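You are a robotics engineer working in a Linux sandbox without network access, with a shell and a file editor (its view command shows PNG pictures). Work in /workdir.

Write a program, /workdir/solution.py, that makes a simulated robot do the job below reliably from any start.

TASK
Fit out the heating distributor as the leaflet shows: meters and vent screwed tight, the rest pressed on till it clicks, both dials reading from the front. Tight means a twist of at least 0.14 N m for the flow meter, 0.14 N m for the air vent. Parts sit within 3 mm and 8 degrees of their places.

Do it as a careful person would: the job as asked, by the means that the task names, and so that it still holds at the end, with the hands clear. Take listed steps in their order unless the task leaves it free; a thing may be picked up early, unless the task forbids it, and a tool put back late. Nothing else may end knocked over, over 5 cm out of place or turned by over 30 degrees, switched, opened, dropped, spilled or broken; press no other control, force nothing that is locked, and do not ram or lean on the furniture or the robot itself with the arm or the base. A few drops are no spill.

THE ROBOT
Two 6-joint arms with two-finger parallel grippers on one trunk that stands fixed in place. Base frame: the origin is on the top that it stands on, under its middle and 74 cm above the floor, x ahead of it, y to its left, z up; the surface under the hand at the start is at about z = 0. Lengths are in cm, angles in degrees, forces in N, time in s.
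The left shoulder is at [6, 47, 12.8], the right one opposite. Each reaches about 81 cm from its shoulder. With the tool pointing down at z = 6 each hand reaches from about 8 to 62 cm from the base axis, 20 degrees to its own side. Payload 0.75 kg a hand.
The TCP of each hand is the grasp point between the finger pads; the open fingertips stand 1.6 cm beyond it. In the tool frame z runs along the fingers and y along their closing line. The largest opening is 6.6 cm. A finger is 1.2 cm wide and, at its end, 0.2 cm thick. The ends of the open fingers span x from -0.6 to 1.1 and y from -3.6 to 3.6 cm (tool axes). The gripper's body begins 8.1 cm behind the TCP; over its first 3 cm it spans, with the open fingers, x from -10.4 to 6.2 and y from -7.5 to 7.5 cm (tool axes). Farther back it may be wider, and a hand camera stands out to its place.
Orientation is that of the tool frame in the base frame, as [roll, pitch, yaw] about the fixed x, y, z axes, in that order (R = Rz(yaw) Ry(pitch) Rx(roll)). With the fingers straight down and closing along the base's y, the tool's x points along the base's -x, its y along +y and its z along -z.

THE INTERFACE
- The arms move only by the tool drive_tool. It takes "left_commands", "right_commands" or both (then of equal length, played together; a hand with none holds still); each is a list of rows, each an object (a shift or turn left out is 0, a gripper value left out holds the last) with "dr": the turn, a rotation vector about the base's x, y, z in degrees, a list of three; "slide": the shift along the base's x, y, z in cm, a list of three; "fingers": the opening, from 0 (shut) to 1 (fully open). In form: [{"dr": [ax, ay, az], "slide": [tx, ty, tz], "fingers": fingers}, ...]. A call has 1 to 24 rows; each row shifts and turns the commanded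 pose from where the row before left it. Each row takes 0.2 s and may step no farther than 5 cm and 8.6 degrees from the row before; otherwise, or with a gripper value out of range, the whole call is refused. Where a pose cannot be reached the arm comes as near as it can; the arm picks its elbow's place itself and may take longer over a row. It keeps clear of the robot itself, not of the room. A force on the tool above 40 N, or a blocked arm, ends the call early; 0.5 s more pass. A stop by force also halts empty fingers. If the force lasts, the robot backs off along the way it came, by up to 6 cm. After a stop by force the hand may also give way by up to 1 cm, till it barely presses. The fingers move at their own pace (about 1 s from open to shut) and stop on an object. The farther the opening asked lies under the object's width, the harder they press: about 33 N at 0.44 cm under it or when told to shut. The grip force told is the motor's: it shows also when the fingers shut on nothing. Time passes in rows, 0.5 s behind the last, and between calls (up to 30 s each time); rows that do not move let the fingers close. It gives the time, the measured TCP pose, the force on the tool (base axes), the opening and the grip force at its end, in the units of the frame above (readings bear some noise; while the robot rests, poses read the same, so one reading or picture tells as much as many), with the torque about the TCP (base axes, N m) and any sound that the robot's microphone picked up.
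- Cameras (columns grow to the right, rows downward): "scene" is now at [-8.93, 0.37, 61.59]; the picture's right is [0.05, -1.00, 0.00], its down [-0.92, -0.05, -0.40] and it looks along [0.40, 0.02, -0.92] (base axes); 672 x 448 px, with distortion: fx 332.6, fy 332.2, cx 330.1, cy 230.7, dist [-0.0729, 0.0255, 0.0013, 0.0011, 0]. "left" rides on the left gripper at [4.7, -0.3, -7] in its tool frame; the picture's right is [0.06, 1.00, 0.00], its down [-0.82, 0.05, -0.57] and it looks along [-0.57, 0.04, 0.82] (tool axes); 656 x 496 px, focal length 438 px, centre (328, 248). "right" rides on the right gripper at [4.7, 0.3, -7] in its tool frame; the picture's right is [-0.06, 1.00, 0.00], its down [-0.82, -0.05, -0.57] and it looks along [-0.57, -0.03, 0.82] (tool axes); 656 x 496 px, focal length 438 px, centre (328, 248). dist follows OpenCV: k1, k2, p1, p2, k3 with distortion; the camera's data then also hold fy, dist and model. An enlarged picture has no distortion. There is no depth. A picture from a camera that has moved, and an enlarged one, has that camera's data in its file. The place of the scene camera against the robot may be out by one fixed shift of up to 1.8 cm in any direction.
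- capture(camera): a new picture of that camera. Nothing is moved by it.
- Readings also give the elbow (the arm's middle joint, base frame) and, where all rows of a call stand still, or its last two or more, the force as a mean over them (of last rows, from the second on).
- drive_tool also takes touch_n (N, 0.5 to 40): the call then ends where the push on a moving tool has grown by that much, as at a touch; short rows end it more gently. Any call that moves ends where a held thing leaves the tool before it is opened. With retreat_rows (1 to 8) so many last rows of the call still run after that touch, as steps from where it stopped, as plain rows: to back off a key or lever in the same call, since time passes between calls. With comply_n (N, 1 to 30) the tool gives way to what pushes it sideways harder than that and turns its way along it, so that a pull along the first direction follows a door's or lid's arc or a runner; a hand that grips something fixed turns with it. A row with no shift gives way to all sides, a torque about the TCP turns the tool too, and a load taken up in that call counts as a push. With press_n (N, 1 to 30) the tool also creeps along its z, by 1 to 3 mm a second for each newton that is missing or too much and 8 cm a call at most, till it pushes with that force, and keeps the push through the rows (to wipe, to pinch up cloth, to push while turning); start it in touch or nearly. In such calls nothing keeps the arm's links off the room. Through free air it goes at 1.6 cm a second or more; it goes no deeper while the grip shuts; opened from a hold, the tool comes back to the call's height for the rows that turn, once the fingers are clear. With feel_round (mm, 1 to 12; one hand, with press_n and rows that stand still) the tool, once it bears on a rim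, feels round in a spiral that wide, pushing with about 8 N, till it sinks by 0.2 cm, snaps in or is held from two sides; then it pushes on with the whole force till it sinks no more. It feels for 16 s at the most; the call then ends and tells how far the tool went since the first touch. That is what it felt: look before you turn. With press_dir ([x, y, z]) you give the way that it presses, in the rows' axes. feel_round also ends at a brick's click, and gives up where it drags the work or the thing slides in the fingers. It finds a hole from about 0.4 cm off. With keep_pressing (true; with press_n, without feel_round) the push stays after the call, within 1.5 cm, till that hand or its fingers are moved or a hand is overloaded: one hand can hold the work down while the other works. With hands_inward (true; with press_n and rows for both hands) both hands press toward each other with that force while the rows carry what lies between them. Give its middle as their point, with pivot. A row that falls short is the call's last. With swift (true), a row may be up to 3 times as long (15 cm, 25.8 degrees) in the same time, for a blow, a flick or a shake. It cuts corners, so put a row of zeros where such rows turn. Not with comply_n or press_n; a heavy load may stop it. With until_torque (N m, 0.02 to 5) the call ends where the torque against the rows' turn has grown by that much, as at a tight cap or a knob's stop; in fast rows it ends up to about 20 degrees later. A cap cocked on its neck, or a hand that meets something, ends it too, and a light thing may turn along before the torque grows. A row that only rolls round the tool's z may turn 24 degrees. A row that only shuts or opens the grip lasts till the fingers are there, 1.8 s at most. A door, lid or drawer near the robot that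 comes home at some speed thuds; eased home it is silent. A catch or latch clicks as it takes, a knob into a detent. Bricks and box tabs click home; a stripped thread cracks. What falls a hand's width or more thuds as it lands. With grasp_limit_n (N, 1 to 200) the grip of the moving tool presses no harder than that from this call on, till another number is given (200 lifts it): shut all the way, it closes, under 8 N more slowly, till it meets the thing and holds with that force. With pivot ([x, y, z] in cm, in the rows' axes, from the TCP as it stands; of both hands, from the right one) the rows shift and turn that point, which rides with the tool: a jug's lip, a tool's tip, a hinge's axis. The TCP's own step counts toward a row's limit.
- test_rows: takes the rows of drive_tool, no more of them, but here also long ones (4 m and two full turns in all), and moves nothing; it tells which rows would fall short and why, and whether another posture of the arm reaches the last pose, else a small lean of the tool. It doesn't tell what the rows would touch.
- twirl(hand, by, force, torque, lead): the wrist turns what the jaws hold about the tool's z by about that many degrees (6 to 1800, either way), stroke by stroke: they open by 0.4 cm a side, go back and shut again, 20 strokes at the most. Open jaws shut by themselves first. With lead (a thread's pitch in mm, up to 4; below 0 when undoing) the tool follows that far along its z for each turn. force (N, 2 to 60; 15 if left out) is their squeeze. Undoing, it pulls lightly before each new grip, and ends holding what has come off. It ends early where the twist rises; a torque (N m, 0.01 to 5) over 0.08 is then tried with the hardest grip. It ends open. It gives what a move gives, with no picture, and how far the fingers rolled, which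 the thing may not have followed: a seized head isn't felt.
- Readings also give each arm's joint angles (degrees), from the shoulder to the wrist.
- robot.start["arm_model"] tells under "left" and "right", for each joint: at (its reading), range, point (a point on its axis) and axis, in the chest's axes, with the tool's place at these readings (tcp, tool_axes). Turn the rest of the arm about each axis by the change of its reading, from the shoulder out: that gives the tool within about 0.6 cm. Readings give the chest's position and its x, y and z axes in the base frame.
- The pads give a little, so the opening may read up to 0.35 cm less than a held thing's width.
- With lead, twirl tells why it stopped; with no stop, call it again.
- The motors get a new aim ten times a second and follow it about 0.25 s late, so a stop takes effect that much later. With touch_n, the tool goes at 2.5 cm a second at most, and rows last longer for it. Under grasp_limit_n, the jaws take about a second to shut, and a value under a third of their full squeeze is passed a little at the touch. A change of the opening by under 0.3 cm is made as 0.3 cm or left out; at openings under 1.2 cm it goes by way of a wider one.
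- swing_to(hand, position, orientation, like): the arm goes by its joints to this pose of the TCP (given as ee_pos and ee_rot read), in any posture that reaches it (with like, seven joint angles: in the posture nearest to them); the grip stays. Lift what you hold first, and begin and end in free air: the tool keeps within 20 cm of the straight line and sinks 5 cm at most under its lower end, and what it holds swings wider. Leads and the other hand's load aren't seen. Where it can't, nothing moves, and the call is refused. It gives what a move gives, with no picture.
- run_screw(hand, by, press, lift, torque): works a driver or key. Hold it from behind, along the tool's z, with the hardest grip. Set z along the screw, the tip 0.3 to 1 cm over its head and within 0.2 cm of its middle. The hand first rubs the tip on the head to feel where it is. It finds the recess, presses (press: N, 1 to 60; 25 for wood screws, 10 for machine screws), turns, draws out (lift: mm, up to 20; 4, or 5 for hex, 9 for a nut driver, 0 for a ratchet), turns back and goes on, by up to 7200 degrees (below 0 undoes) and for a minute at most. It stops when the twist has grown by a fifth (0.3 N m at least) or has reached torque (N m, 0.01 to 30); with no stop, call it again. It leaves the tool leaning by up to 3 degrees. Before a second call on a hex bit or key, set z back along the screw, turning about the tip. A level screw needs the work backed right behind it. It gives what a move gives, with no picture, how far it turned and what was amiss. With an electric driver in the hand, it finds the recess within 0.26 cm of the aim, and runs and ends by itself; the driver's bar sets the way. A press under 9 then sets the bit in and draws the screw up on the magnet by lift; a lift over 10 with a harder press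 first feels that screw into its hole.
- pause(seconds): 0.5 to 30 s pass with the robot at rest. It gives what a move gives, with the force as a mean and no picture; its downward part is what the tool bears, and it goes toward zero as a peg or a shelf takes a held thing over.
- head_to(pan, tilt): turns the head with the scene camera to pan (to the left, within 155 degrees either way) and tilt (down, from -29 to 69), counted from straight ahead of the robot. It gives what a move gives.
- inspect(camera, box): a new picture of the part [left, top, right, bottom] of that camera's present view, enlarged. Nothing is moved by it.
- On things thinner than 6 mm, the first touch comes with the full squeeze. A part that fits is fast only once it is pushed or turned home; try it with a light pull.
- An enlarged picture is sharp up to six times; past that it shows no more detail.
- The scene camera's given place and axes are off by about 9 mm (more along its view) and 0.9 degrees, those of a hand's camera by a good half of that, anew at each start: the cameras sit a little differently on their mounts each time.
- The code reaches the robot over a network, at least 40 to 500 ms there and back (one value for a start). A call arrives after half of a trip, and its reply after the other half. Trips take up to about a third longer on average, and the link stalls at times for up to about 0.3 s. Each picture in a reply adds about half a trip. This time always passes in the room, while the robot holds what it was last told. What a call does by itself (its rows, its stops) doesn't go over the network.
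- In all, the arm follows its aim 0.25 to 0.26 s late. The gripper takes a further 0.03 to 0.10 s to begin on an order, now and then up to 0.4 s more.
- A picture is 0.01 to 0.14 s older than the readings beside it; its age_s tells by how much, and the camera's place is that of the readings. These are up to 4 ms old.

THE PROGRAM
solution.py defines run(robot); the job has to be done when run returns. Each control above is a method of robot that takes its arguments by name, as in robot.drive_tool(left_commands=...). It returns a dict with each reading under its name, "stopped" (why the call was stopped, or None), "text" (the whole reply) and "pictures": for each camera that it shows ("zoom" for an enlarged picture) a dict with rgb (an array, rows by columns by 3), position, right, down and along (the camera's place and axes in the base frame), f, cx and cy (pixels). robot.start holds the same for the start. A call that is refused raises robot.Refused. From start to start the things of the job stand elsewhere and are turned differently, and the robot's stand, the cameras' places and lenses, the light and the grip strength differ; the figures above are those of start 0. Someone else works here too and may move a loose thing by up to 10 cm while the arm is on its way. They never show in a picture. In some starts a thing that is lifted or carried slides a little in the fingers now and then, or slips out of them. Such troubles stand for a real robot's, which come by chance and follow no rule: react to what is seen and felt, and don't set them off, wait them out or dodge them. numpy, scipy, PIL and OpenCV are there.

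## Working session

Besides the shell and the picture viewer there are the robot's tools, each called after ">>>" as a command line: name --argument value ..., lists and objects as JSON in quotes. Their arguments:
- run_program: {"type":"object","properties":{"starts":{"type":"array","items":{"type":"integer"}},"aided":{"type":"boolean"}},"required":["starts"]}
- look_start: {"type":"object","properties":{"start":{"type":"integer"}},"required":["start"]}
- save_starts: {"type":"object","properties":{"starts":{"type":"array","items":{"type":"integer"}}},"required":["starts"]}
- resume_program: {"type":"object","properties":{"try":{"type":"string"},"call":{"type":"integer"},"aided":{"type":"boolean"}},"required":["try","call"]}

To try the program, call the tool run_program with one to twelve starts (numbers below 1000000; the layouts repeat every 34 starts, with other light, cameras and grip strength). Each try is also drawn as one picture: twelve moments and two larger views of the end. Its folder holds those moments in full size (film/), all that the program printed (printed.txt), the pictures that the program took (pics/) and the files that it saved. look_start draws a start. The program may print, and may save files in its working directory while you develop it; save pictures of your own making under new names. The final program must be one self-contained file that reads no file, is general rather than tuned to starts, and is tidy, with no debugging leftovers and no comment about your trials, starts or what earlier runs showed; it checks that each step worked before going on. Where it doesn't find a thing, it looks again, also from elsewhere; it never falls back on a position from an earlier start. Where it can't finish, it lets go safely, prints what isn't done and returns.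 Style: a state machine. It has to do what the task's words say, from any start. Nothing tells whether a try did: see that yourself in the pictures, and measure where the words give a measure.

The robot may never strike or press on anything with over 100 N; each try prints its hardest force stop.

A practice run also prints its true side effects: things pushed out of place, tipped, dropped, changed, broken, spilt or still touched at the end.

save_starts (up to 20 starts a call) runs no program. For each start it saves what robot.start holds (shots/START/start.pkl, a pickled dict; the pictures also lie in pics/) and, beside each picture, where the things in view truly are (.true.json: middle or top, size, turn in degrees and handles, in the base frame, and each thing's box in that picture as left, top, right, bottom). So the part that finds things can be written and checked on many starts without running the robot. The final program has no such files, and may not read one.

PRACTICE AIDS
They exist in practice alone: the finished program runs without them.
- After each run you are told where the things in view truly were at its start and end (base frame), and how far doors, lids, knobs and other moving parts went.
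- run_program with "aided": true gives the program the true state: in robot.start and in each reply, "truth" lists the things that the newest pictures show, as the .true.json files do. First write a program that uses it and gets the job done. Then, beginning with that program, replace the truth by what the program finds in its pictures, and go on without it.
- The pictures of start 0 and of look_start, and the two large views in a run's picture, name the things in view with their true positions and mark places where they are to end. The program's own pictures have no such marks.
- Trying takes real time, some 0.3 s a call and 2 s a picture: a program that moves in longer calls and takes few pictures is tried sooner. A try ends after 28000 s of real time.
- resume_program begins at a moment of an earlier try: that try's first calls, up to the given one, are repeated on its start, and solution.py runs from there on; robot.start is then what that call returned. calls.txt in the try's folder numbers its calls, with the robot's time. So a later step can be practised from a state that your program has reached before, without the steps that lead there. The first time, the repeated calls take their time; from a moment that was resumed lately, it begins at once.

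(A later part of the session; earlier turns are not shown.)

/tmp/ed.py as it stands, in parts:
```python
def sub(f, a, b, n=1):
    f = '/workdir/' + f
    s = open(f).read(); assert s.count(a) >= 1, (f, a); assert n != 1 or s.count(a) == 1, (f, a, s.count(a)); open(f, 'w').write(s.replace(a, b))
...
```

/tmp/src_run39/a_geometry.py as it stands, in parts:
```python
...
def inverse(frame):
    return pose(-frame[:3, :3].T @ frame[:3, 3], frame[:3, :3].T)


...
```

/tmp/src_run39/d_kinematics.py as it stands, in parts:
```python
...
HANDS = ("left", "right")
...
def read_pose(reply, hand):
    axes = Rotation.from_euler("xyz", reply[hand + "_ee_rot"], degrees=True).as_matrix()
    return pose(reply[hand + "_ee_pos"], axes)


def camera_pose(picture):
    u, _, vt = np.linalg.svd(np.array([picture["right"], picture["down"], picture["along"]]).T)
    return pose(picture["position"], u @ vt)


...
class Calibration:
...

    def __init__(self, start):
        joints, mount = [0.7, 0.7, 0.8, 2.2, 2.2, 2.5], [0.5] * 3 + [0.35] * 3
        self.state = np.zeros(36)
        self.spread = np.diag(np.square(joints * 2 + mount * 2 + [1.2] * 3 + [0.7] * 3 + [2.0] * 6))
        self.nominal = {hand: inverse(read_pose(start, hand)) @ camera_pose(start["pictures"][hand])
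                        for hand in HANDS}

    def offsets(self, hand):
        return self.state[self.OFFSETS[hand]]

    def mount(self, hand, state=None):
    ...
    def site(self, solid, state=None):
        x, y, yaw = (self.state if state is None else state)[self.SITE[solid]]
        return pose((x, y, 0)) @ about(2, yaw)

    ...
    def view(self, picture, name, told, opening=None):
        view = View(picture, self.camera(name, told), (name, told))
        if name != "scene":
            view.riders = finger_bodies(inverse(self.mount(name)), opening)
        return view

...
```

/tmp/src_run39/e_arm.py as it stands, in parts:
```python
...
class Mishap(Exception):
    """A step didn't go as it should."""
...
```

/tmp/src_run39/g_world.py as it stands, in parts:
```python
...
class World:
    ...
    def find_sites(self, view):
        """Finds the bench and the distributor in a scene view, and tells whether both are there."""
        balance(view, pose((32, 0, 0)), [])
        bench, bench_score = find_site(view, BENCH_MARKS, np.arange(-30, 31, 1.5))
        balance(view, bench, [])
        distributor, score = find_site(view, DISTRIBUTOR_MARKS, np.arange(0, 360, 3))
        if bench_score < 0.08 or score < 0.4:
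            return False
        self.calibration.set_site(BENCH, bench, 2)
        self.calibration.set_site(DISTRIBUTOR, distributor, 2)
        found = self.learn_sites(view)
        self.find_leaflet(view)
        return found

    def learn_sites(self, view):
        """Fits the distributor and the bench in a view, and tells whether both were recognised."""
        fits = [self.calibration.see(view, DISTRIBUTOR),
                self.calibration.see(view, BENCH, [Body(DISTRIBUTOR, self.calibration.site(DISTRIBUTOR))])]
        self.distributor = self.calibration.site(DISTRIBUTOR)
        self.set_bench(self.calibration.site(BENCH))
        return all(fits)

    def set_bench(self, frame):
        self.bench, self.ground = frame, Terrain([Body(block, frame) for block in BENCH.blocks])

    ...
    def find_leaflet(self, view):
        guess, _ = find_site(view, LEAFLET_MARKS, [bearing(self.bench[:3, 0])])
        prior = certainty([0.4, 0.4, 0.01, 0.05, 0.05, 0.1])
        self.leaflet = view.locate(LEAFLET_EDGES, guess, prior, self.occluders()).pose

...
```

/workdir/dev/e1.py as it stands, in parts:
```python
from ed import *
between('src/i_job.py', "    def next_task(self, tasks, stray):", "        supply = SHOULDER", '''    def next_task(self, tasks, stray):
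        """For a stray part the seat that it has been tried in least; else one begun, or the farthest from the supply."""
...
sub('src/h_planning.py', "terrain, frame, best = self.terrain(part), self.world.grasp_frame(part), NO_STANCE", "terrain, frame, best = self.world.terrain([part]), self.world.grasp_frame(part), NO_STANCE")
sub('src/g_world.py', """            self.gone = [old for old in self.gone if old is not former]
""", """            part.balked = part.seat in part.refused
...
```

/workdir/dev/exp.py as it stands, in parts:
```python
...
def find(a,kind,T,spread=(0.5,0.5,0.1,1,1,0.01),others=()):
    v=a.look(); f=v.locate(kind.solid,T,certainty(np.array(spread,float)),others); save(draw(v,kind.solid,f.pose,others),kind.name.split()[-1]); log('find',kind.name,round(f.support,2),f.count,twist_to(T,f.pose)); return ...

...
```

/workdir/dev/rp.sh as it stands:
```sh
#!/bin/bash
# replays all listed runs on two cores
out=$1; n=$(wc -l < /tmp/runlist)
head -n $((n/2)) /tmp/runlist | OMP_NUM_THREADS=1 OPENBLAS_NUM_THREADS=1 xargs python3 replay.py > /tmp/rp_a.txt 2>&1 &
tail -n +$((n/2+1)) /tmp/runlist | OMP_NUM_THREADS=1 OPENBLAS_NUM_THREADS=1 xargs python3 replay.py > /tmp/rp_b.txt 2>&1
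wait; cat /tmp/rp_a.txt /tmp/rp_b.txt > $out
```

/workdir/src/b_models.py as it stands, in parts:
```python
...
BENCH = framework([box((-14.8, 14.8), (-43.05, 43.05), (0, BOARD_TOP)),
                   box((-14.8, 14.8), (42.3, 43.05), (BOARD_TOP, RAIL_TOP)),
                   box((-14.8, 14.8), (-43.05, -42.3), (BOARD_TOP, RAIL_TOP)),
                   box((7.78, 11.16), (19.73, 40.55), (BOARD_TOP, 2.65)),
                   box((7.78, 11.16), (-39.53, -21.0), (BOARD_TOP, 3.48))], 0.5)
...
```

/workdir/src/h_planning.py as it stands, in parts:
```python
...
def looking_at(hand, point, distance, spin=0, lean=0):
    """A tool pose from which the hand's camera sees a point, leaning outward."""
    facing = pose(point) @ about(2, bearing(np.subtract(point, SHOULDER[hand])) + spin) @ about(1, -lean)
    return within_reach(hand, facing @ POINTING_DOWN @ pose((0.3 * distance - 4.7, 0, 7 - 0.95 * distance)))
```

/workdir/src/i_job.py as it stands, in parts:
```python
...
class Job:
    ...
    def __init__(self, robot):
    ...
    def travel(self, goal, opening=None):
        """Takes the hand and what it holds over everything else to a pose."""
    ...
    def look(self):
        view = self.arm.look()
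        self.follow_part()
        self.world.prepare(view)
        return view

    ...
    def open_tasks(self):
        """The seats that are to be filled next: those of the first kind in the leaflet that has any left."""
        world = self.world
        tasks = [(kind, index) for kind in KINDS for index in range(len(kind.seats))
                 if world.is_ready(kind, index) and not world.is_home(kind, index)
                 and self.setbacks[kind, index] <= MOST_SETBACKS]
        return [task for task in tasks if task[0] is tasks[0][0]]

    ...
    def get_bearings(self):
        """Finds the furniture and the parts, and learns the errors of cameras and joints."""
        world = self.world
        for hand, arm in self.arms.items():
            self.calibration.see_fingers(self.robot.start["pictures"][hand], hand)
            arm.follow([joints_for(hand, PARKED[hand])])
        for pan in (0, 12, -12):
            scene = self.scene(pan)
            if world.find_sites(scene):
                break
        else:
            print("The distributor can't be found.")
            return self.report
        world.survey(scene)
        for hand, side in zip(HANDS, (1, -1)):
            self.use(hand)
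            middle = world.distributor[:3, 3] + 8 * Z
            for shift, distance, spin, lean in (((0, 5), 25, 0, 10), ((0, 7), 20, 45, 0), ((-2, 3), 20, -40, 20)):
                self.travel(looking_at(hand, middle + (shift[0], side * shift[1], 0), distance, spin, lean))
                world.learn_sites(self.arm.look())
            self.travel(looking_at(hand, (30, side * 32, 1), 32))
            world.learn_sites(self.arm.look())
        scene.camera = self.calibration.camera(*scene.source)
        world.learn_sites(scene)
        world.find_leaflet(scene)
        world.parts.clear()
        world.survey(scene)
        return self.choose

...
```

```bash
cd /workdir/dev; python3 - <<'E'
from ed import *
sub('src/d_kinematics.py','''    def __init__(self, start):
        joints, mount = [0.7, 0.7, 0.8, 2.2, 2.2, 2.5], [0.5] * 3 + [0.35] * 3
        self.state = np.zeros(36)
        self.spread = np.diag(np.square(joints * 2 + mount * 2 + [1.2] * 3 + [0.7] * 3 + [2.0] * 6))
        self.nominal = {hand: inverse(read_pose(start, hand)) @ camera_pose(start["pictures"][hand])
                        for hand in HANDS}
''','''    def __init__(self, start):
        self.nominal = {hand: inverse(read_pose(start, hand)) @ camera_pose(start["pictures"][hand])
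                        for hand in HANDS}
        self.reset()

    def reset(self):
        joints, mount = [0.7, 0.7, 0.8, 2.2, 2.2, 2.5], [0.5] * 3 + [0.35] * 3
        self.state = np.zeros(36)
        self.spread = np.diag(np.square(joints * 2 + mount * 2 + [1.2] * 3 + [0.7] * 3 + [2.0] * 6))
''')
sub('src/g_world.py','''        found = self.learn_sites(view)
        self.find_leaflet(view)
        return found
''','''        fits = self.learn_sites(view)
        self.find_leaflet(view)
        return all(fits)
''')
sub('src/g_world.py','''        """Fits the distributor and the bench in a view, and tells whether both were recognised."""''','''        """Fits the distributor and the bench in a view. Gives both fits, None for what wasn't recognised."""''')
sub('src/g_world.py','''        self.set_bench(self.calibration.site(BENCH))
        return all(fits)''','''        self.set_bench(self.calibration.site(BENCH))
        return fits''')
sub('src/i_job.py','''        world = self.world
        for hand, arm in self.arms.items():
            self.calibration.see_fingers''','''        world, farther = self.world, 2 * (self.setbacks[None] % 4)
        self.calibration.reset()
        for hand, arm in self.arms.items():
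            self.calibration.see_fingers''')
sub('src/i_job.py','''            middle = world.distributor[:3, 3] + 8 * Z
            for shift, distance, spin, lean in (((0, 5), 25, 0, 10), ((0, 7), 20, 45, 0), ((-2, 3), 20, -40, 20)):
                self.travel(looking_at(hand, middle + (shift[0], side * shift[1], 0), distance, spin, lean))
                world.learn_sites(self.arm.look())
''','''            middle, fits = world.distributor[:3, 3] + 8 * Z, []
            for shift, distance, spin, lean in (((0, 5), 25, 0, 10), ((0, 7), 20, 45, 0), ((-2, 3), 20, -40, 20)):
                self.travel(looking_at(hand, middle + (shift[0], side * shift[1], 0), distance + farther, spin, lean))
                fits.append(world.learn_sites(self.arm.look())[0])
            if sum(fit is None for fit in fits) > 1:
                raise Mishap(f"the {hand} camera doesn't recognise the distributor")
''')
E
cd ..; ./mk.sh; cd dev; grep -E '^(028|030|035|039|040|041)' /tmp/runlist > /tmp/r2; mv /tmp/r2 /tmp/runlist; time ./rp.sh /tmp/rp_new.txt; python3 - <<'E'
import re
base={l.split()[0]:l for l in open('/tmp/rp_base.txt') if l[0]=='0'}
for l in open('/tmp/rp_new.txt'):
    k=l.split()[0]
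    if k in base:
        if l!=base[k]: print('DIFF',l[:230],'\n     ',base[k][:230])
    else:
        w=l.split(); D=[x for x in w if x[0]=='D']; print(k,' '.join(d.split('/')[0] for d in D),l[l.find('moved'):].strip())
E
```

```text
DIFF 028_start103 D87/1950 B81/1268 D81/1199 B67/374 D82/1317 B74/72 D77/1073 B56/398 D77/252 B73/368 D67/1051 B- D69/1532 B- D72/1149 B66/73 D- B69/410 D87/1950 B81/1268 moved [ 1.4  1.1 -0.7] scene [-1.4 -0.9 -0.4  0.8 -0.2  0.8]
 
      028_start103 D87/1950 B81/1268 D81/1199 B67/374 D82/1317 B74/72 D77/1073 B56/397 D77/252 B73/368 D67/1051 B- D69/1532 B- D72/1149 B67/72 D- B69/410 D87/1950 B81/1268 moved [ 1.4  1.1 -0.7] scene [-1.4 -0.9 -0.4  0.8 -0.2  0.8]

DIFF 028_start69 D82/1948 B72/1263 D80/1350 B68/391 D82/1263 B75/62 D79/995 B- D75/335 B72/332 D73/1190 B60/391 D71/1596 B56/361 D75/1328 B68/78 D- B69/400 D82/1948 B72/1264 moved [ 1.9 -0.4 -1.4] scene [-0.5 -0.9  1.5  0.9  0.4  1.3]
 
      028_start69 D82/1948 B72/1263 D80/1350 B68/391 D82/1263 B75/62 D79/995 B- D75/335 B72/332 D73/1190 B60/391 D71/1596 B56/361 D75/1328 B68/78 D- B69/401 D82/1948 B72/1264 moved [ 1.9 -0.4 -1.4] scene [-0.5 -0.9  1.5  0.9  0.4  1.3]

DIFF 028_start73 D81/1941 B69/1262 D78/1376 B65/377 D81/793 B72/72 D77/1222 B58/481 D76/281 B72/329 D81/1166 B74/398 D79/1560 B70/312 D82/1300 B73/96 D- B76/385 D81/1941 B70/1262 moved [-1.3 -1.3 -1. ] scene [ 1.   0.7 -1.4 -0.3  0.2   
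      028_start73 D81/1941 B69/1262 D78/1376 B65/377 D81/793 B72/72 D77/1222 B58/481 D76/281 B72/329 D81/1166 B74/398 D79/1560 B70/312 D82/1300 B73/96 D- B76/385 D82/1941 B70/1262 moved [-1.3 -1.3 -1. ] scene [ 1.   0.7 -1.4 -0.3  0.2  
DIFF 028_start75 D73/1934 B77/1245 D81/1443 B66/379 D77/1211 B76/79 D82/1223 B58/281 D71/184 B77/424 D79/1644 B62/291 D77/1319 B58/263 D74/1238 B- D71/595 B72/317 D73/1934 B77/1243 moved [ 2.   1.3 -0. ] scene [-1.1 -1.5  2.5 -0.  -0.3 
      028_start75 D73/1934 B77/1245 D81/1443 B66/379 D77/1211 B76/79 D82/1223 B58/281 D71/184 B76/424 D79/1644 B62/291 D77/1319 B58/263 D74/1238 B- D71/595 B72/317 D73/1934 B77/1243 moved [ 2.   1.3 -0. ] scene [-1.1 -1.5  2.5 -0.  -0.3
DIFF 028_start79 D80/1953 B72/1268 D78/1529 B66/439 D79/732 B72/95 D78/1096 B62/423 D77/54 B80/421 D81/1307 B73/378 D78/1594 B73/294 D79/1463 B69/89 D- B73/355 D80/1953 B72/1268 moved [-1.6  0.5  0.5] scene [-0.4  1.9 -0.6  0.5 -0.1 -0 
      028_start79 D80/1953 B72/1268 D78/1529 B66/439 D79/732 B72/95 D78/1096 B62/423 D77/54 B80/421 D81/1307 B73/378 D78/1594 B73/293 D79/1463 B69/89 D- B73/355 D80/1953 B72/1268 moved [-1.6  0.5  0.5] scene [-0.4  1.9 -0.6  0.5 -0.1 -0
DIFF 030_start140 D77/1962 B68/1244 D79/1460 B66/358 D79/994 B73/77 D81/1177 B59/423 D72/148 B71/356 D83/1454 B67/379 D82/1580 B61/315 D81/1288 B69/55 D- B67/390 D77/1962 B68/1244 moved [0.6 2.1 0.6] scene [-1.3  0.8  0.5  1.3 -0.7 -0. 
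      030_start140 D77/1962 B68/1244 D79/1460 B66/358 D79/994 B73/77 D81/1177 B59/423 D72/148 B71/356 D83/1453 B67/379 D82/1580 B61/315 D81/1288 B69/55 D- B67/390 D77/1962 B68/1244 moved [0.6 2.1 0.6] scene [-1.3  0.8  0.5  1.3 -0.7 -0.
DIFF 030_start142 D80/1942 B78/1208 D75/1491 B73/247 D75/863 B73/87 D75/1210 B67/449 D75/233 B78/412 D80/1425 B58/101 D72/1653 B68/217 D80/1406 B- D77/803 B74/302 D80/1942 B78/1208 moved [ 0.  -0.  -0.4] scene [-0.4  0.2 -0.4 -0.2  0.5 
      030_start142 D80/1942 B78/1208 D75/1491 B73/247 D75/863 B73/87 D75/1211 B67/449 D75/233 B78/412 D80/1425 B58/101 D72/1653 B68/217 D80/1406 B- D77/803 B74/302 D80/1942 B78/1208 moved [ 0.  -0.  -0.4] scene [-0.4  0.2 -0.4 -0.2  0.5
DIFF 030_start143 D72/1922 B70/1245 D69/1609 B- D68/1124 B- D69/1351 B- D68/224 B63/351 D76/1652 B59/258 D76/1349 B63/265 D74/1242 B64/105 D73/548 B66/332 D72/1922 B70/1245 moved [ 1.8 -1.3 -0.7] scene [ 0.8 -1.1  0.5  0.3  0.5  0.5]
 
      030_start143 D72/1922 B70/1245 D69/1609 B- D68/1124 B- D69/1351 B- D68/224 B63/351 D76/1652 B59/258 D76/1349 B63/265 D74/1242 B64/105 D73/547 B66/332 D72/1922 B70/1245 moved [ 1.8 -1.3 -0.7] scene [ 0.8 -1.1  0.5  0.3  0.5  0.5]

DIFF 030_start152 D85/1951 B78/1268 D66/1441 B56/412 D73/850 B66/104 D68/1300 B- D- B62/374 D82/1513 B68/414 D81/1585 B64/282 D83/1406 B70/84 D79/414 B79/355 D85/1951 B78/1268 moved [-1.4 -0.9 -1.5] scene [-0.6  1.6  0.4 -0.2  1.4  0.9 
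      030_start152 D85/1951 B78/1268 D66/1441 B56/412 D73/850 B66/104 D68/1300 B- D- B62/374 D82/1513 B68/414 D81/1585 B64/282 D83/1406 B71/84 D79/414 B79/355 D85/1951 B78/1268 moved [-1.4 -0.9 -1.5] scene [-0.6  1.6  0.4 -0.2  1.4  0.9
035_start17 D87 D79 D80 D76 D77 D80 D80 D81 D78 D86 moved [ 1.5 -0.7 -1.1] scene [-0.4 -1.1  1.  -0.   0.8  0.6]
035_start18 D82 D76 D80 D79 D- D79 D82 D83 D79 D82 moved [-1.2 -1.1 -0.3] scene [ 0.8  0.5 -1.  -0.   0.4  0.1]
035_start19 D83 D75 D78 D76 D- D77 D72 D76 D73 D83 moved [-1.2  0.9 -0.2] scene [-1.   0.3 -0.8 -0.3 -0.1  0.3]
035_start20 D83 D68 D71 D64 D68 D73 D70 D74 D70 D82 moved [ 0.4 -0.3 -0.4] scene [-0.2 -1.   0.4 -0.8  0.4  0.2]
035_start21 D82 D81 D82 D79 D76 D78 D77 D78 D- D81 moved [-1.5 -1.3 -0.9] scene [ 0.9  1.  -1.1 -0.   0.2  0.9]
035_start22 D81 D80 D81 D83 D- D66 D66 D67 D64 D81 moved [-0.4 -0.   0.3] scene [ 0.5  0.7 -2.   0.9  0.2 -0.4]
035_start23 D76 D82 D80 D83 D77 D78 D80 D74 D71 D76 moved [-0.1  0.7 -0.2] scene [-0.6 -0.1  0.8 -0.3 -0.3  0.5]
035_start24 D82 D69 D73 D66 D60 D68 D73 D74 D69 D82 moved [-1.3  0.8  0.4] scene [-1.   1.4 -0.1 -0.2  0.3 -0.6]
035_start25 D82 D76 D79 D75 D- D77 D71 D76 D72 D82 moved [1.5 0.4 0.3] scene [-0.9 -0.4  0.6  0.9  0.9 -0.9]
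035_start26 D85 D72 D74 D72 D- D71 D70 D72 D69 D85 moved [ 1.3  0.2 -0.1] scene [-0.1 -0.5  1.   1.2 -0.2  0.3]
035_start27 D83 D82 D81 D82 D77 D75 D78 D77 D72 D83 moved [ 0.3 -0.  -1. ] scene [-0.9 -0.2 -0.2  0.5  0.8  0.6]
035_start28 D84 D75 D77 D77 D- D74 D68 D73 D70 D84 moved [-1.  -0.9  1. ] scene [ 1.4  0.9 -0.1  0.2 -0.3 -0.9]
039_start17 D87 D79 D79 D75 D76 D81 D80 D81 D76 D87 moved [ 1.6 -0.7 -1.1] scene [-0.4 -1.2  1.1 -0.   0.8  0.7]
039_start22 D82 D80 D81 D83 D- D66 D66 D68 D64 D81 moved [-0.7 -0.   0.4] scene [ 0.5  0.7 -2.   0.9  0.2 -0.4]
039_start23 D76 D82 D82 D83 D78 D77 D79 D75 D71 D75 moved [-0.1  0.6 -0.3] scene [-0.6 -0.1  0.8 -0.2 -0.3  0.5]
039_start25 D82 D77 D79 D73 D- D77 D71 D76 D73 D82 moved [1.4 0.4 0.3] scene [-0.9 -0.3  0.5  0.9  1.  -0.8]
039_start51 D85 D77 D82 D76 D76 D67 D67 D71 D73 D85 moved [ 0.1 -0.4 -2.1] scene [-0.9 -0.4 -1.8  0.1  1.3  1.7]
039_start52 D86 D80 D80 D85 D- D77 D80 D79 D76 D86 moved [ 0.3 -0.4  0.1] scene [ 0.5  0.3 -0.7  0.9  0.1 -0.1]
039_start53 D82 D70 D76 D70 D- D83 D82 D83 D79 D82 moved [-0.7 -0.4 -0.1] scene [ 0.1  1.  -0.7  0.5  0.8 -0.4]
039_start54 D82 D78 D80 D74 D68 D78 D75 D79 D74 D82 moved [ 1.6  0.7 -0.1] scene [-0.5 -1.   0.5  0.9 -0.4  0.4]
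039_start55 D79 D79 D79 D76 D65 D71 D70 D71 D- D79 moved [ 0.1  0.3 -0.3] scene [ 0.1  0.7 -0.5  1.  -0.6  0.8]
039_start56 D84 D68 D72 D64 D- D79 D74 D78 D77 D84 moved [ 0.4 -2.2 -0.4] scene [ 1.8 -0.4  0.2  0.5  0.3  0.2]
039_start57 D76 D83 D78 D82 D75 D85 D85 D82 D76 D76 moved [-1.4  0.8 -0.4] scene [-0.7  1.2 -0.8 -0.2 -0.2  0.6]
039_start59 D86 D72 D75 D75 D- D84 D79 D83 D80 D86 moved [0.8 0.1 0.5] scene [ 0.2 -0.4  0.1  0.5 -0.3 -0.3]
040_start17 D87 D79 D80 D76 D76 D80 D81 D81 D77 D87 moved [ 1.6 -0.7 -1.2] scene [-0.4 -1.2  1.1 -0.   0.8  0.8]
040_start221 D82 D77 D81 D76 D75 D68 D68 D70 D71 D82 moved [ 0.9 -0.4 -2. ] scene [-1.4 -0.7  0.7 -0.1  1.4  1.4]
040_start51 D85 D77 D81 D75 D77 D67 D66 D71 D73 D85 moved [ 0.1 -0.3 -2.2] scene [-0.9 -0.5 -1.8  0.1  1.3  1.7]
041_start17 D87 D79 D80 D76 D75 D80 D80 D82 D78 D87 moved [ 1.6 -0.8 -1.3] scene [-0.4 -1.2  1.1 -0.   0.8  0.8]
041_start221 D83 D77 D81 D75 D76 D68 D68 D71 D68 D83 moved [ 0.9 -0.4 -2. ] scene [-1.4 -0.7  0.7 -0.1  1.4  1.4]
041_start255 D86 D76 D80 D73 D74 D74 D74 D78 D- D86 moved [ 0.6  1.3 -1.3] scene [-2.2 -0.6 -0.1 -0.2  0.4  1.1]
041_start51 D85 D77 D81 D75 D75 D67 D67 D70 D71 D85 moved [ 0.1 -0.5 -2.2] scene [-0.9 -0.5 -1.8  0.1  1.3  1.8]
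real	2m12.698s
user	4m8.548s
sys	0m5.036s
```

```bash
cd /workdir; ./S 41 51 | tail -40; ls runs/041_start51 | head -30
```

```text
CARRY #71 t99 ('adaptor ring', 2) left sb0.0
PERCH #73 t102 ('adaptor ring', 2) left sb0.0 at [28.71 1.59 11.93] tilt 0 cost 0.3 left slant 5 elbow 72
PRESS #79 t106 ('adaptor ring', 2) left sb0.0
 #81 drive_tool heard: snap
APPROACH #84 t110 ('adaptor ring', 1) left sb0.0 at [15.15 33.48 0.49] tilt 0 cost 2.0 left slant 15 elbow 146
 spot #88 False sup 0.02 agr 0.00 shr 1.00 n1 moved [0. 0. 0.] 0 tilt 0 
 spot #88 False sup 0.07 agr 0.00 shr 0.81 n1 moved [0. 0. 0.] 0 tilt 0 
MISHAP #88 pick the adaptor ring isn't where it was
RECOVER #88 t115 ('adaptor ring', 1) left sb1.0
APPROACH #90 t118 ('adaptor ring', 1) left sb1.0 at [15.33 33.42 0.43] tilt 0 cost 2.4 left slant 20 elbow 143
 spot #92 False sup 0.02 agr 0.00 shr 1.00 n1 moved [0. 0. 0.] 0 tilt 0 
LOST #92 t119 ('adaptor ring', 1) left sb1.0
 survey scene [4, 1, 4, 1, 4, 1, 1] missing [0, 0, 0, 1, 0, 0, 0]
SEARCH #102 t123 ('adaptor ring', 1) left sb1.7
 survey scene [4, 1, 4, 1, 4, 1, 1] missing [0, 0, 0, 1, 0, 0, 0]
DRAG #155 t193 ('adaptor ring', 1) right sb1.7 at [20.34 45.36 1.73] tilt 0 cost 7.7 left slant 30 elbow 140
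COME_AWAY #167 t208 ('adaptor ring', 1) left sb2.7
 spot #170 False sup 0.13 agr 0.21 shr 1.00 n1 moved [0. 0. 0.] 0 tilt 0 TRUE [-1.29 1.11 0.98] tilt 90 yaw -110.0 z [0.7, 4.7]
LOST #170 t211 ('adaptor ring', 1) left sb2.7
 survey scene [4, 1, 4, 0, 4, 1, 1] missing [0, 0, 0, 2, 0, 0, 0]
SEARCH #180 t214 ('adaptor ring', 1) left sb3.4
 survey scene [4, 1, 4, 0, 4, 1, 1] missing [0, 0, 0, 2, 0, 0, 0]
SEARCH #233 t285 ('adaptor ring', 1) right sb8.4
 survey scene [4, 1, 4, 0, 4, 1, 1] missing [0, 0, 0, 2, 0, 0, 0]
SEARCH #287 t354 ('adaptor ring', 1) right sb13.4
 survey scene [4, 1, 4, 0, 4, 1, 1] missing [0, 0, 0, 2, 0, 0, 0]
SEARCH #341 t422 ('adaptor ring', 1) right sb18.4
 survey scene [4, 1, 4, 0, 4, 1, 1] missing [0, 0, 0, 2, 0, 0, 0]
SEARCH #395 t492 ('adaptor ring', 0) right sb0.0
 survey scene [4, 1, 4, 0, 4, 1, 1] missing [0, 0, 0, 2, 0, 0, 0]
SEARCH #449 t561 ('adaptor ring', 0) right sb5.0
 survey scene [4, 1, 4, 0, 4, 1, 1] missing [0, 0, 0, 2, 0, 0, 0]
SEARCH #503 t630 ('adaptor ring', 0) right sb10.0
 survey scene [4, 1, 4, 0, 4, 1, 1] missing [0, 0, 0, 2, 0, 0, 0]
SEARCH #557 t698 ('adaptor ring', 0) right sb15.0
 survey scene [4, 1, 4, 0, 4, 1, 1] missing [0, 0, 0, 2, 0, 0, 0]
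SEARCH #611 t764 ('adaptor ring', 0) right sb20.0
 survey scene [4, 1, 4, 0, 4, 1, 1] missing [0, 0, 0, 2, 0, 0, 0]
FINISH #665 t832 ('adaptor ring', 0) right sb25.0
END #666 t836 mem270 [-1.85 0.03 -0.21 0.99 -5.7 2.29 -2.7 -0.27 0.12 2.77 2.05 4.07 1.23 -0.05 -1.01 -0.17 0.21 -0. -0.07 
calls.txt
d0088_spot.pkl
d0092_spot.pkl
d0102_survey.pkl
d0110_survey.pkl
d0170_spot.pkl
d0180_survey.pkl
d0188_survey.pkl
d0242_survey.pkl
d0296_survey.pkl
d0350_survey.pkl
d0404_survey.pkl
d0458_survey.pkl
d0512_survey.pkl
d0566_survey.pkl
d0620_survey.pkl
film
film.png
lags.pkl
log.txt
pics
printed.txt
solution.py
v0010.jpg
v0027.jpg
v0030.jpg
v0032.jpg
v0037.jpg
v0039.jpg
v0042.jpg
```

```bash
cd /workdir; ls runs/041_start51/v01[5-7]*.jpg; python3 mont.py 2 1.0 $(ls runs/041_start51/v01[5-7]*.jpg | tail -4); W=200 ./L 41 51 155 171 | cut -c1-200; sed -n '/^Kind\b/,$p;/^class Kind/,$p' src/b_models.py | head -120
```

```text
runs/041_start51/v0158.jpg
runs/041_start51/v0160.jpg
runs/041_start51/v0170.jpg
CHOOSE #155 t193 cpu35 ('adaptor ring', 1) right sb1.7
DRAG #155 t193 cpu36 ('adaptor ring', 1) right sb1.7 at [20.34 45.36 1.73] tilt 0 cost 7.7 left slant 30 open 1.1 elbow 140
 spot #158 True sup 0.77 agr 0.86 shr 1.00 n2 moved [-0.06 -0.07 0.02] 0 tilt 0 TRUE [0.11 0.18 0.06] tilt 0 yaw -135.0 z [1.2, 2.3]
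 spot #160 True sup 0.78 agr 0.87 shr 1.00 n2 moved [-0.04 0.03 -0.02] 0 tilt 0 TRUE [0.15 0.15 0.08] tilt 0 yaw -135.0 z [1.2, 2.3]
 settle 3 [-0.04 0.09 0.04]
 down #165 [-0.03 0.04 -0.01] F [1.1, 0.9, 5.4] T [0.01, 0.36, 0.02] w 0.00/18
 down #166 [-0. -0.01 -0.04] F [-10.2, 3.1, -0.3] T [-0.07, -0.38, -0.11] w 0.00/18
COME_AWAY #167 t208 cpu36 ('adaptor ring', 1) left sb2.7
 spot #170 False sup 0.13 agr 0.21 shr 1.00 n1 moved [0. 0. 0.] 0 tilt 0 TRUE [-1.29 1.11 0.98] tilt 90 yaw -110.0 z [0.7, 4.7]
LOST #170 t211 cpu36 ('adaptor ring', 1) left sb2.7
 survey scene [4, 1, 4, 0, 4, 1, 1] missing [0, 0, 0, 2, 0, 0, 0]
class Kind:
    """A kind of part. Its frame has z along its axis and the origin at its lower end when fitted."""
    name: str
    profile: list
    grip: Grip
    seats: list             # its origin when home, in the distributor's frame
    entry: float            # how far over home it must be to clear its seat,
    mouth: float            # to begin its close fit,
    perch: float            # and at most, when it rests in its seat before it is driven home
    paint: str              # the paint that gives it away, and the least area of it that shows
    area: float
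    tilts: tuple            # how it may come to rest, the usual ways first
    holes: tuple = ()       # its origin when it stands in a rack, in the bench's frame
    tread: tuple = ()       # the radius and the height at which fingertips can press on it
    spares: tuple = ()      # heights and depths of poorer grips, for where the usual one has no room
    neck: float = 0.0       # the radius of a slimmer length that it can be held by

    def __post_init__(self):
        self.solid = Lathe([((0, 0, 0), Z, self.profile)], spacing=0.12)
        self.radius, self.height = np.array([corner[:2] for corner in self.profile]).max(0)


def dial_kind(colour, y):
    profile = (painted("grey", (0, 0), (0.4, 0)) + painted(colour, (0.4, 2.0), (2.0, 2.0), (2.0, 3.25))
               + painted("white", (1.72, 3.38), (0, 3.38)))
    return Kind(colour + " dial", profile, Grip(2.6, 0.6, 0.15, 1.0), [(SOCKET_X, y, SOCKET_TOP - 2.0)],
                entry=2.0, mouth=2.0, perch=0.9, paint=colour, area=0.8,
                tilts=((0, 51, 180), (15, 32, 70, 90, 110, 160)), holes=[(RACK_X, y, 1.48) for y in (-30.3, -23.4)],
                spares=((2.6, 0.35),))


HOOP_TILTS = (0,), (15, 30, 45, 60, 88)
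STEM = painted("brass", (0, 0), (0.46, 0), (0.61, 0.15))
METER = Kind("flow meter",
             STEM + painted("black", (0.61, 1.22), (1.17, 1.22), (1.17, 3.27), (1.02, 3.43))
             + painted("clear", (0.69, 3.43), (0.69, 6.6), (0.5, 6.8), (0, 6.8)),
             Grip(2.45, 0.6, 0.15, 1.5), [(x, BAR_Y, PORT_TOP - 1.22) for x in CIRCUIT_X],
             entry=1.22, mouth=1.22, perch=0.75, paint="black", area=1.5,
             tilts=((0, 92), (75, 108)), holes=[(RACK_X, 21.73 + 5.6 * k, 1.42) for k in range(4)],
             spares=((2.45, 0.35), (1.7, 0.4), (4.5, 0.4), (6.0, 0.4)), neck=0.69)
VENT = Kind("air vent",
            STEM + painted("brass", (0.61, 1.22), (1.38, 1.22), (1.38, 5.0), (1.18, 5.2))
            + painted("black", (0.5, 5.2), (0.5, 5.9), (0, 5.9)),
            Grip(3.3, 0.8, 0.15, 1.5), [(VENT_X, BAR_Y, PORT_TOP - 1.22)],
            entry=1.22, mouth=1.22, perch=0.75, paint="brass", area=2.0,
            tilts=((0, 90), (75, 105)), holes=[(RACK_X, -37.17, 2.24)], spares=((3.3, 0.4), (1.9, 0.4), (4.4, 0.4)))
COLLAR = Kind("lock collar",
              painted("red", (1.25, 0), (1.7, 0), (1.7, 1.23), (1.35, 1.27), (1.25, 1.16), (1.25, 0)),
              Grip(0.7, 0.38, 0.25, 0.32), [(x, BAR_Y, PORT_TOP) for x in CIRCUIT_X],
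              entry=5.7, mouth=2.15, perch=0.6, paint="red", area=0.9, tilts=HOOP_TILTS, tread=(1.4, 1.27))
RING = Kind("adaptor ring",
            painted("grey", (1.04, 0), (1.61, 0), (1.61, 0.88), (1.49, 1.01), (1.16, 1.01), (1.04, 0.88), (1.04, 0)),
            Grip(0.6, 0.34, 0.25, 0.26), [(x, -BAR_Y, VALVE_SHOULDER) for x in CIRCUIT_X],
            entry=1.75, mouth=1.2, perch=0.5, paint="grey", area=0.9, tilts=HOOP_TILTS, tread=(1.22, 1.01))
ACTUATOR = Kind("actuator head",
                painted("shaded", (0, 1.72), (1.09, 1.72), (1.09, 0.88), (1.66, 0.88), (1.66, 0.16))
                + painted("white", (2.0, 0)) + painted("shaded", (2.0, 4.5), (1.7, 4.8))
                + painted("blue", (0.9, 4.8), (0.9, 5.03), (0, 5.03)),
                Grip(2.6, 0.9, 0.2, 1.0), [(x, -BAR_Y, VALVE_SHOULDER + 0.16) for x in CIRCUIT_X],
                entry=1.6, mouth=0.88, perch=0.45, paint="white", area=3.5, tilts=((0, 90, 180), (18, 72, 108, 162)),
                tread=(1.25, 4.8), spares=((2.6, 0.45), (1.0, 0.45), (4.0, 0.45)))
RED_DIAL, BLUE_DIAL = dial_kind("red", BAR_Y), dial_kind("blue", -BAR_Y)
DIALS, THREADED, HOOPS = (RED_DIAL, BLUE_DIAL), (METER, VENT), (COLLAR, RING)
TURNED = THREADED + DIALS
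RESTS_ON = {COLLAR: METER, ACTUATOR: RING}
NEEDLE = 150       # the bearing, on an upright dial, of the number that its needle points to
KINDS = (METER, VENT, COLLAR, RING, ACTUATOR, RED_DIAL, BLUE_DIAL)      # in the leaflet's order


# ------------------------------------------------------------------- terrain

class Terrain:
    """A map of how high things stand."""

    CELL, CORNER, SHAPE = 0.2, np.array([-24, -72]), np.array([520, 720])

    def __init__(self, bodies):
        self.heights = np.zeros(self.SHAPE, np.float32)
        blocks = [place(frame, solid.corners) for solid, frame in bodies if isinstance(solid, Block)]
        for corners in sorted(blocks, key=lambda corners: corners[:, 2].max()):
            outline = cv2.convexHull(((corners[:, :2] - self.CORNER) / self.CELL - 0.5).astype(np.float32))
            cv2.fillConvexPoly(self.heights, np.round(outline[..., ::-1] * 16).astype(np.int32),
                               corners[:, 2].max(), shift=4)
        for solid, frame in bodies:
            if isinstance(solid, Lathe):
                points = place(frame, solid.skin(0.14))
                np.maximum.at(self.heights.ravel(), self.cells(points), points[:, 2].astype(np.float32))
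        self.layers = {0: self.heights}

    def cells(self, points):
        i, j = (np.clip(((points[..., k] - self.CORNER[k]) / self.CELL).astype(int), 0, self.SHAPE[k] - 1)
                for k in (0, 1))
        return i * self.SHAPE[1] + j

    def height(self, points, margin=0.0):
        """The greatest height within a margin round each point; with a margin below 0, the least."""
        steps = round(margin / self.CELL)
        if steps not in self.layers:
            disc = cv2.getStructuringElement(cv2.MORPH_ELLIPSE, (2 * abs(steps) + 1,) * 2)
            self.layers[steps] = (cv2.dilate if steps > 0 else cv2.erode)(self.heights, disc)
        return self.layers[steps].ravel()[self.cells(points)]

    def headroom(self, points, margin=0.0):
        return (points[..., 2] - self.height(points, margin)).min(-1)
```

View /tmp/m.png

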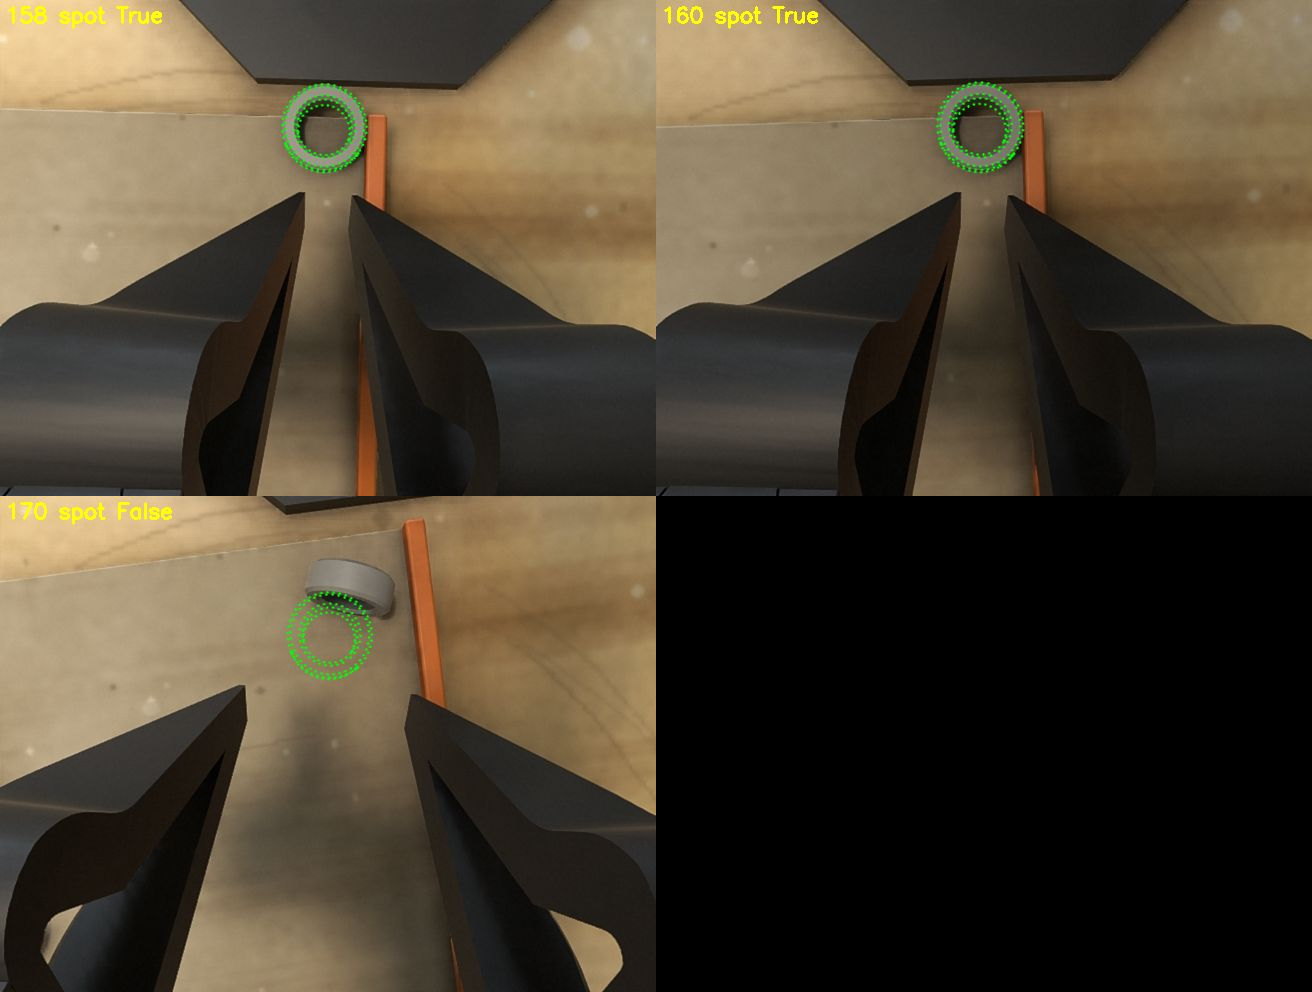

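```bash
cd /workdir; sed -n '/^def likely_poses/,$p' src/f_finding.py | tail -n +30; sed -n '1,/^def balance/p' src/f_finding.py; grep -n "pkl" dev/hook.py; ls dev
```

```text
        else:
            break
    return found


def at_rest(view, kind, frame, bench, ground):
    """A pose slid along the line of sight to where the part lies on the ground or stands in a rack's hole."""
    ray = unit(place(frame, kind.solid.middle) - view.eye)
    down, steps, drops = ray / -ray[2], np.arange(-4, 4, 0.25), []
    for margin in (-0.2, -0.8):
        room = ground.headroom(place(frame, kind.solid.skin(0.5)) + steps[:, None, None] * down, margin)
        landings = (steps + np.minimum(room, 0.25))[:-1][(room[:-1] >= 0) & (room[1:] < 0)]
        drops += [drop for drop in landings if all(abs(drop - other) > 0.4 for other in drops)]
    for hole in kind.holes:
        aside = length(np.cross(place(bench, hole + kind.solid.middle) - view.eye, ray))
        if angle(frame[:3, 2], Z) < 15 and aside < 0.8:
            drops.append(frame[2, 3] - hole[2])
    return [shifted(frame, drop * down) for drop in drops]


def judged(view, kind, fit, others, in_front=False):
    """A fit with how much of the part shows and how well the paints agree.

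    Unless it is known to be `in_front` of them, it gets no credit for pixels that other bodies may fill.
    """
    points, _ = view.across(place(fit.pose, kind.solid.middle), kind.solid.size, 0.2)
    to_part = inverse(fit.pose)
    paints, depths = paints_seen(kind, place(to_part, view.eye), place(to_part, points))
    seen = paints != ""
    whole = seen.sum()
    points[seen] = view.eye + unit(points[seen] - view.eye) * depths[seen, None]
    seen[seen] = view.shows(points[seen], others)
    if not in_front:
        seen[seen] = view.bare(points[seen], [body for body in others if body.solid is not LEAFLET])
    shown = paints_of(view.sample(points))
    agreed = sum(shown[paint][seen & (paints == paint)].sum() for paint in np.unique(kind.solid.paints))
    agreement = agreed / max(seen.sum(), 1)
    evidence = seen.sum() * 0.04 * max(2 * agreement - 1, 0.1) * fit.support
    return Sighting(kind, fit.pose, fit.support, agreement, seen.sum() / max(whole, 1), evidence)


def oddness(kind, frame):
    """How many degrees a part's tilt is from the usual ones."""
    return np.abs(np.subtract(kind.tilts[0], angle(frame[:3, 2], Z))).min()


def quality(sighting):
    odd = np.interp(oddness(sighting.kind, sighting.pose), (4, 12, 90), (0, 0.04, 0.15))
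    return sighting.support + sighting.agreement - 0.5 * (1 - sighting.share) - odd


def believable(sighting):
    return sighting.share > 0.3 and sighting.support > 0.52 and quality(sighting) > 1.25


def recognisable(sighting):
    """Whether a part is there that was expected to be. Clear edges make up for paints in shadow or glare.

    From the side, the white heads take on the colour of the table, so their edges alone will do.
    """
    agreement = max(sighting.agreement, 0.55 * (sighting.kind is ACTUATOR))
    return sighting.share > 0.2 and sighting.support > 0.48 and 2 * sighting.support + agreement > 1.7


def merit(sighting):
    return sighting.evidence * max(quality(sighting) - 0.8, 0.05)


def fit_at_rest(view, kind, frame, swings, bench, ground, others):
    """Fits a resting part that may swing from this pose by so many degrees about x, y and z."""
    coarse, prior = max(2.0, 0.22 * view.scale(frame[:3, 3])), certainty([0.5, 0.5, 0.2, *swings])
    frame = view.refine(kind.solid, frame, prior, others, widths=coarse * np.array([1, 0.7, 0.45])).pose
    frame = min(at_rest(view, kind, frame, bench, ground), key=lambda rest: abs(rest[2, 3] - frame[2, 3]),
                default=frame)
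    return view.refine(kind.solid, frame, prior, others, widths=(0.35 * coarse + 0.7, 1, 1))


def sight(view, kind, point, bench, ground, others):
    """The best explanation of a blob as a part of this kind."""
    found = []
    for guess in likely_poses(view, kind, point, others):
        swing = 3 if angle(guess[:3, 2], Z) < 1 else 7
        for frame in at_rest(view, kind, guess, bench, ground):
            fits = [fit_at_rest(view, kind, frame, [swing] * 3, bench, ground, others)]
            if oddness(kind, guess) < 1 and oddness(kind, fits[0].pose) > 4:
                fits.append(fit_at_rest(view, kind, frame, [0.3, 0.3, swing], bench, ground, others))
            for fit in fits:
                odd = oddness(kind, fit.pose)
                edge_on = abs(angle(fit.pose[:3, 2], point - view.eye) - 90) < min(25, odd / 3)
                if odd > 12 and np.ptp(ground.height(place(fit.pose, kind.solid.skin(0.5)), 0.4)) < 0.1:
                    fit = fit._replace(support=0.85 * fit.support)
                if not (kind is RING and edge_on):
                    found.append(judged(view, kind, fit, others))
    return max(filter(believable, found), key=merit, default=None)


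def find_parts(view, kinds, bench, ground, others):
    """Parts in a view, the plainest first, each accounting for pixels that none before it has."""
    taken, others = [], list(others)
    for group in ((METER, VENT, COLLAR, ACTUATOR, RED_DIAL, BLUE_DIAL), (RING, COLLAR, ACTUATOR)):
        found = [sight(view, kind, point, bench, ground, others)
                 for kind, point in blobs(view, [kind for kind in group if kind in kinds], bench, others)]
        for sighting in sorted(filter(None, found), key=merit, reverse=True):
            if believable(judged(view, sighting.kind, sighting, others)):
                taken.append(sighting)
                others.append(Body(sighting.kind.solid, sighting.pose))
    return taken


def faced(view, kind, frame, others=()):
    """A dial's pose turned so that y points to the top of its print, or None if that can't be read."""
    bearings, radii = np.arange(0, 360, 2.0), np.arange(0.15, 1.3, 0.05)
    points = place(frame, radii[:, None, None] * about(2, bearings)[:, :3, 0] + Z * kind.height)
    if angle(frame[:3, 2], view.eye - points[0, 0]) > 68 or view.bare(points, others).mean() < 0.93:
        return None
    ink = -np.log(view.sample(points) + 12)
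    ink -= np.percentile(ink, 30, axis=1, keepdims=True)
    stroke = np.sum(ink[radii < 0.72].mean(2) * radii[radii < 0.72, None], 0)
    needle = bearings[stroke.argmax()]
    if stroke[np.abs(wrap(bearings - needle)) > 40].max() > 0.75 * stroke.max():
        return None
    numbers = ink[radii > 0.8].mean((0, 2)) * (np.abs(wrap(bearings - needle)) > 30)
    phase = np.degrees(np.angle(np.sum(numbers * np.exp(6j * np.radians(bearings - needle))))) / 6
    return frame @ about(2, needle + phase - NEEDLE) if abs(phase) < 15 else None


# ------------------------------------------------------------- finding things

BOARD_COLOUR, TABLE_COLOUR = np.array([150, 128, 102]), np.array([190, 154, 106])
PLAN_CELL, STAMP_CELL, EDGE_WEIGHT = 0.4, 0.25, 4.5
PLAN = grid(np.arange(-8, 72, PLAN_CELL), np.arange(-66, 66, PLAN_CELL))

Sighting = namedtuple("Sighting", "kind pose support agreement share evidence")


def plan_at(height):
    return np.dstack([PLAN, np.full(PLAN.shape[:2], height)])


def paints_of(colours):
    """How much each colour looks like each paint, from 0 to 1."""
    r, g, b = np.moveaxis(np.log(np.maximum(colours, 0) + 12), -1, 0)
    warmth = g - b
    redness = r - g - 0.04 - 0.5 * warmth
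    red = ramp(redness, 0.15, 0.35) * ramp(warmth, 0.6, 0.45)
    blue = ramp(warmth, -0.12, -0.25)
    plain = ramp(warmth, 0.18, 0.08) * (1 - blue) * (1 - red)
    black = ramp(g, 4.5, 4.2) * ramp(warmth, 0.35, 0.2) * (1 - blue) * (1 - red)
    return {"red": red, "blue": blue, "black": black,
            "orange": ramp(redness, 0.06, 0.14) * ramp(warmth, 0.35, 0.5),
            "brass": ramp(warmth, 0.42, 0.55) * ramp(redness, 0.15, 0.08),
            "white": plain * ramp(g, 4.0, 4.7),
            "grey": plain * ramp(g, 3.5, 3.9) * ramp(g, 5.8, 5.4),
            "shaded": 0.3 + 0.7 * np.maximum(plain, black) - 2 * ramp(warmth, -0.2, -0.35),
            "clear": 0.3 + 0.7 * np.maximum(np.maximum(plain, black), red)}


def balance(view, bench, others):
62:    pickle.dump(dict(rgb=np.clip(view.rgb, 0, 255).astype(np.uint8), f=view.focal, c=view.centre, camera=view.camera, gain=view.gain, name=view.source[0], opening=j.arm.opening, tool=j.arm.tool, mount=j.calibration.mount(j.arm.hand), sites=(W.distributor, W.bench, W.leaflet), parts=[(p.kind.name, p.pose, p.trust, p.seat, p.home, p is j.part) for p in W.parts], **more), open('d%04d_%s.pkl' % (j.robot.n, tag), 'wb'))
98:    start = next((int(f.split('/')[-2]) for f in glob.glob('/workdir/shots/*/start.pkl') if cfg['ONLY'].get(int(f.split('/')[-2])) and pickle.load(open(f, 'rb'))['pictures']['scene']['f'] == robot.start['pictures']['scene']['f']), None)
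108:    pickle.dump(LAGS, open('lags.pkl', 'wb'))
base.py
bench.py
cal.py
cal2.py
cals.pkl
cals2.pkl
calsets.pkl
cfg.py
chk_move.py
cmp_act.py
collect1.py
collect2.py
collect3.py
collect4.py
cols.pkl
colstat.py
distfit.pkl
ds.py
e1.py
ed.py
errs.py
ev.py
exp.py
faces.pkl
fit_act.py
fitbench.py
fitbench2.py
fitdist.py
fitfing.py
fitleaf.py
fitparts.py
fitparts2.py
fric.pkl
fric.py
fric2.py
holds.py
hook.py
keep.py
keep2.py
keep3.py
keep4.py
keep5.py
keep6.py
keep7.py
labels.pkl
lib.py
log.txt
mklab.py
only_ring.py
op.py
q.py
rb.py
replay.py
rp.sh
sumry.sh
t_110.py
t_255.py
t_bench.py
t_cal.py
t_det.py
t_det2.py
t_dial.py
t_drag.py
t_hold.py
t_lag.py
t_near.py
t_plan.py
t_site.py
t_spot103.py
t_spot103b.py
tight.py
tq.py
tq2.py
trk.py
w22.py
x1.py
x2.py
x3.py
x4.py
x5.py
x6.py
x7.py
x8.py
x_probe.py
x_probe2.py
```

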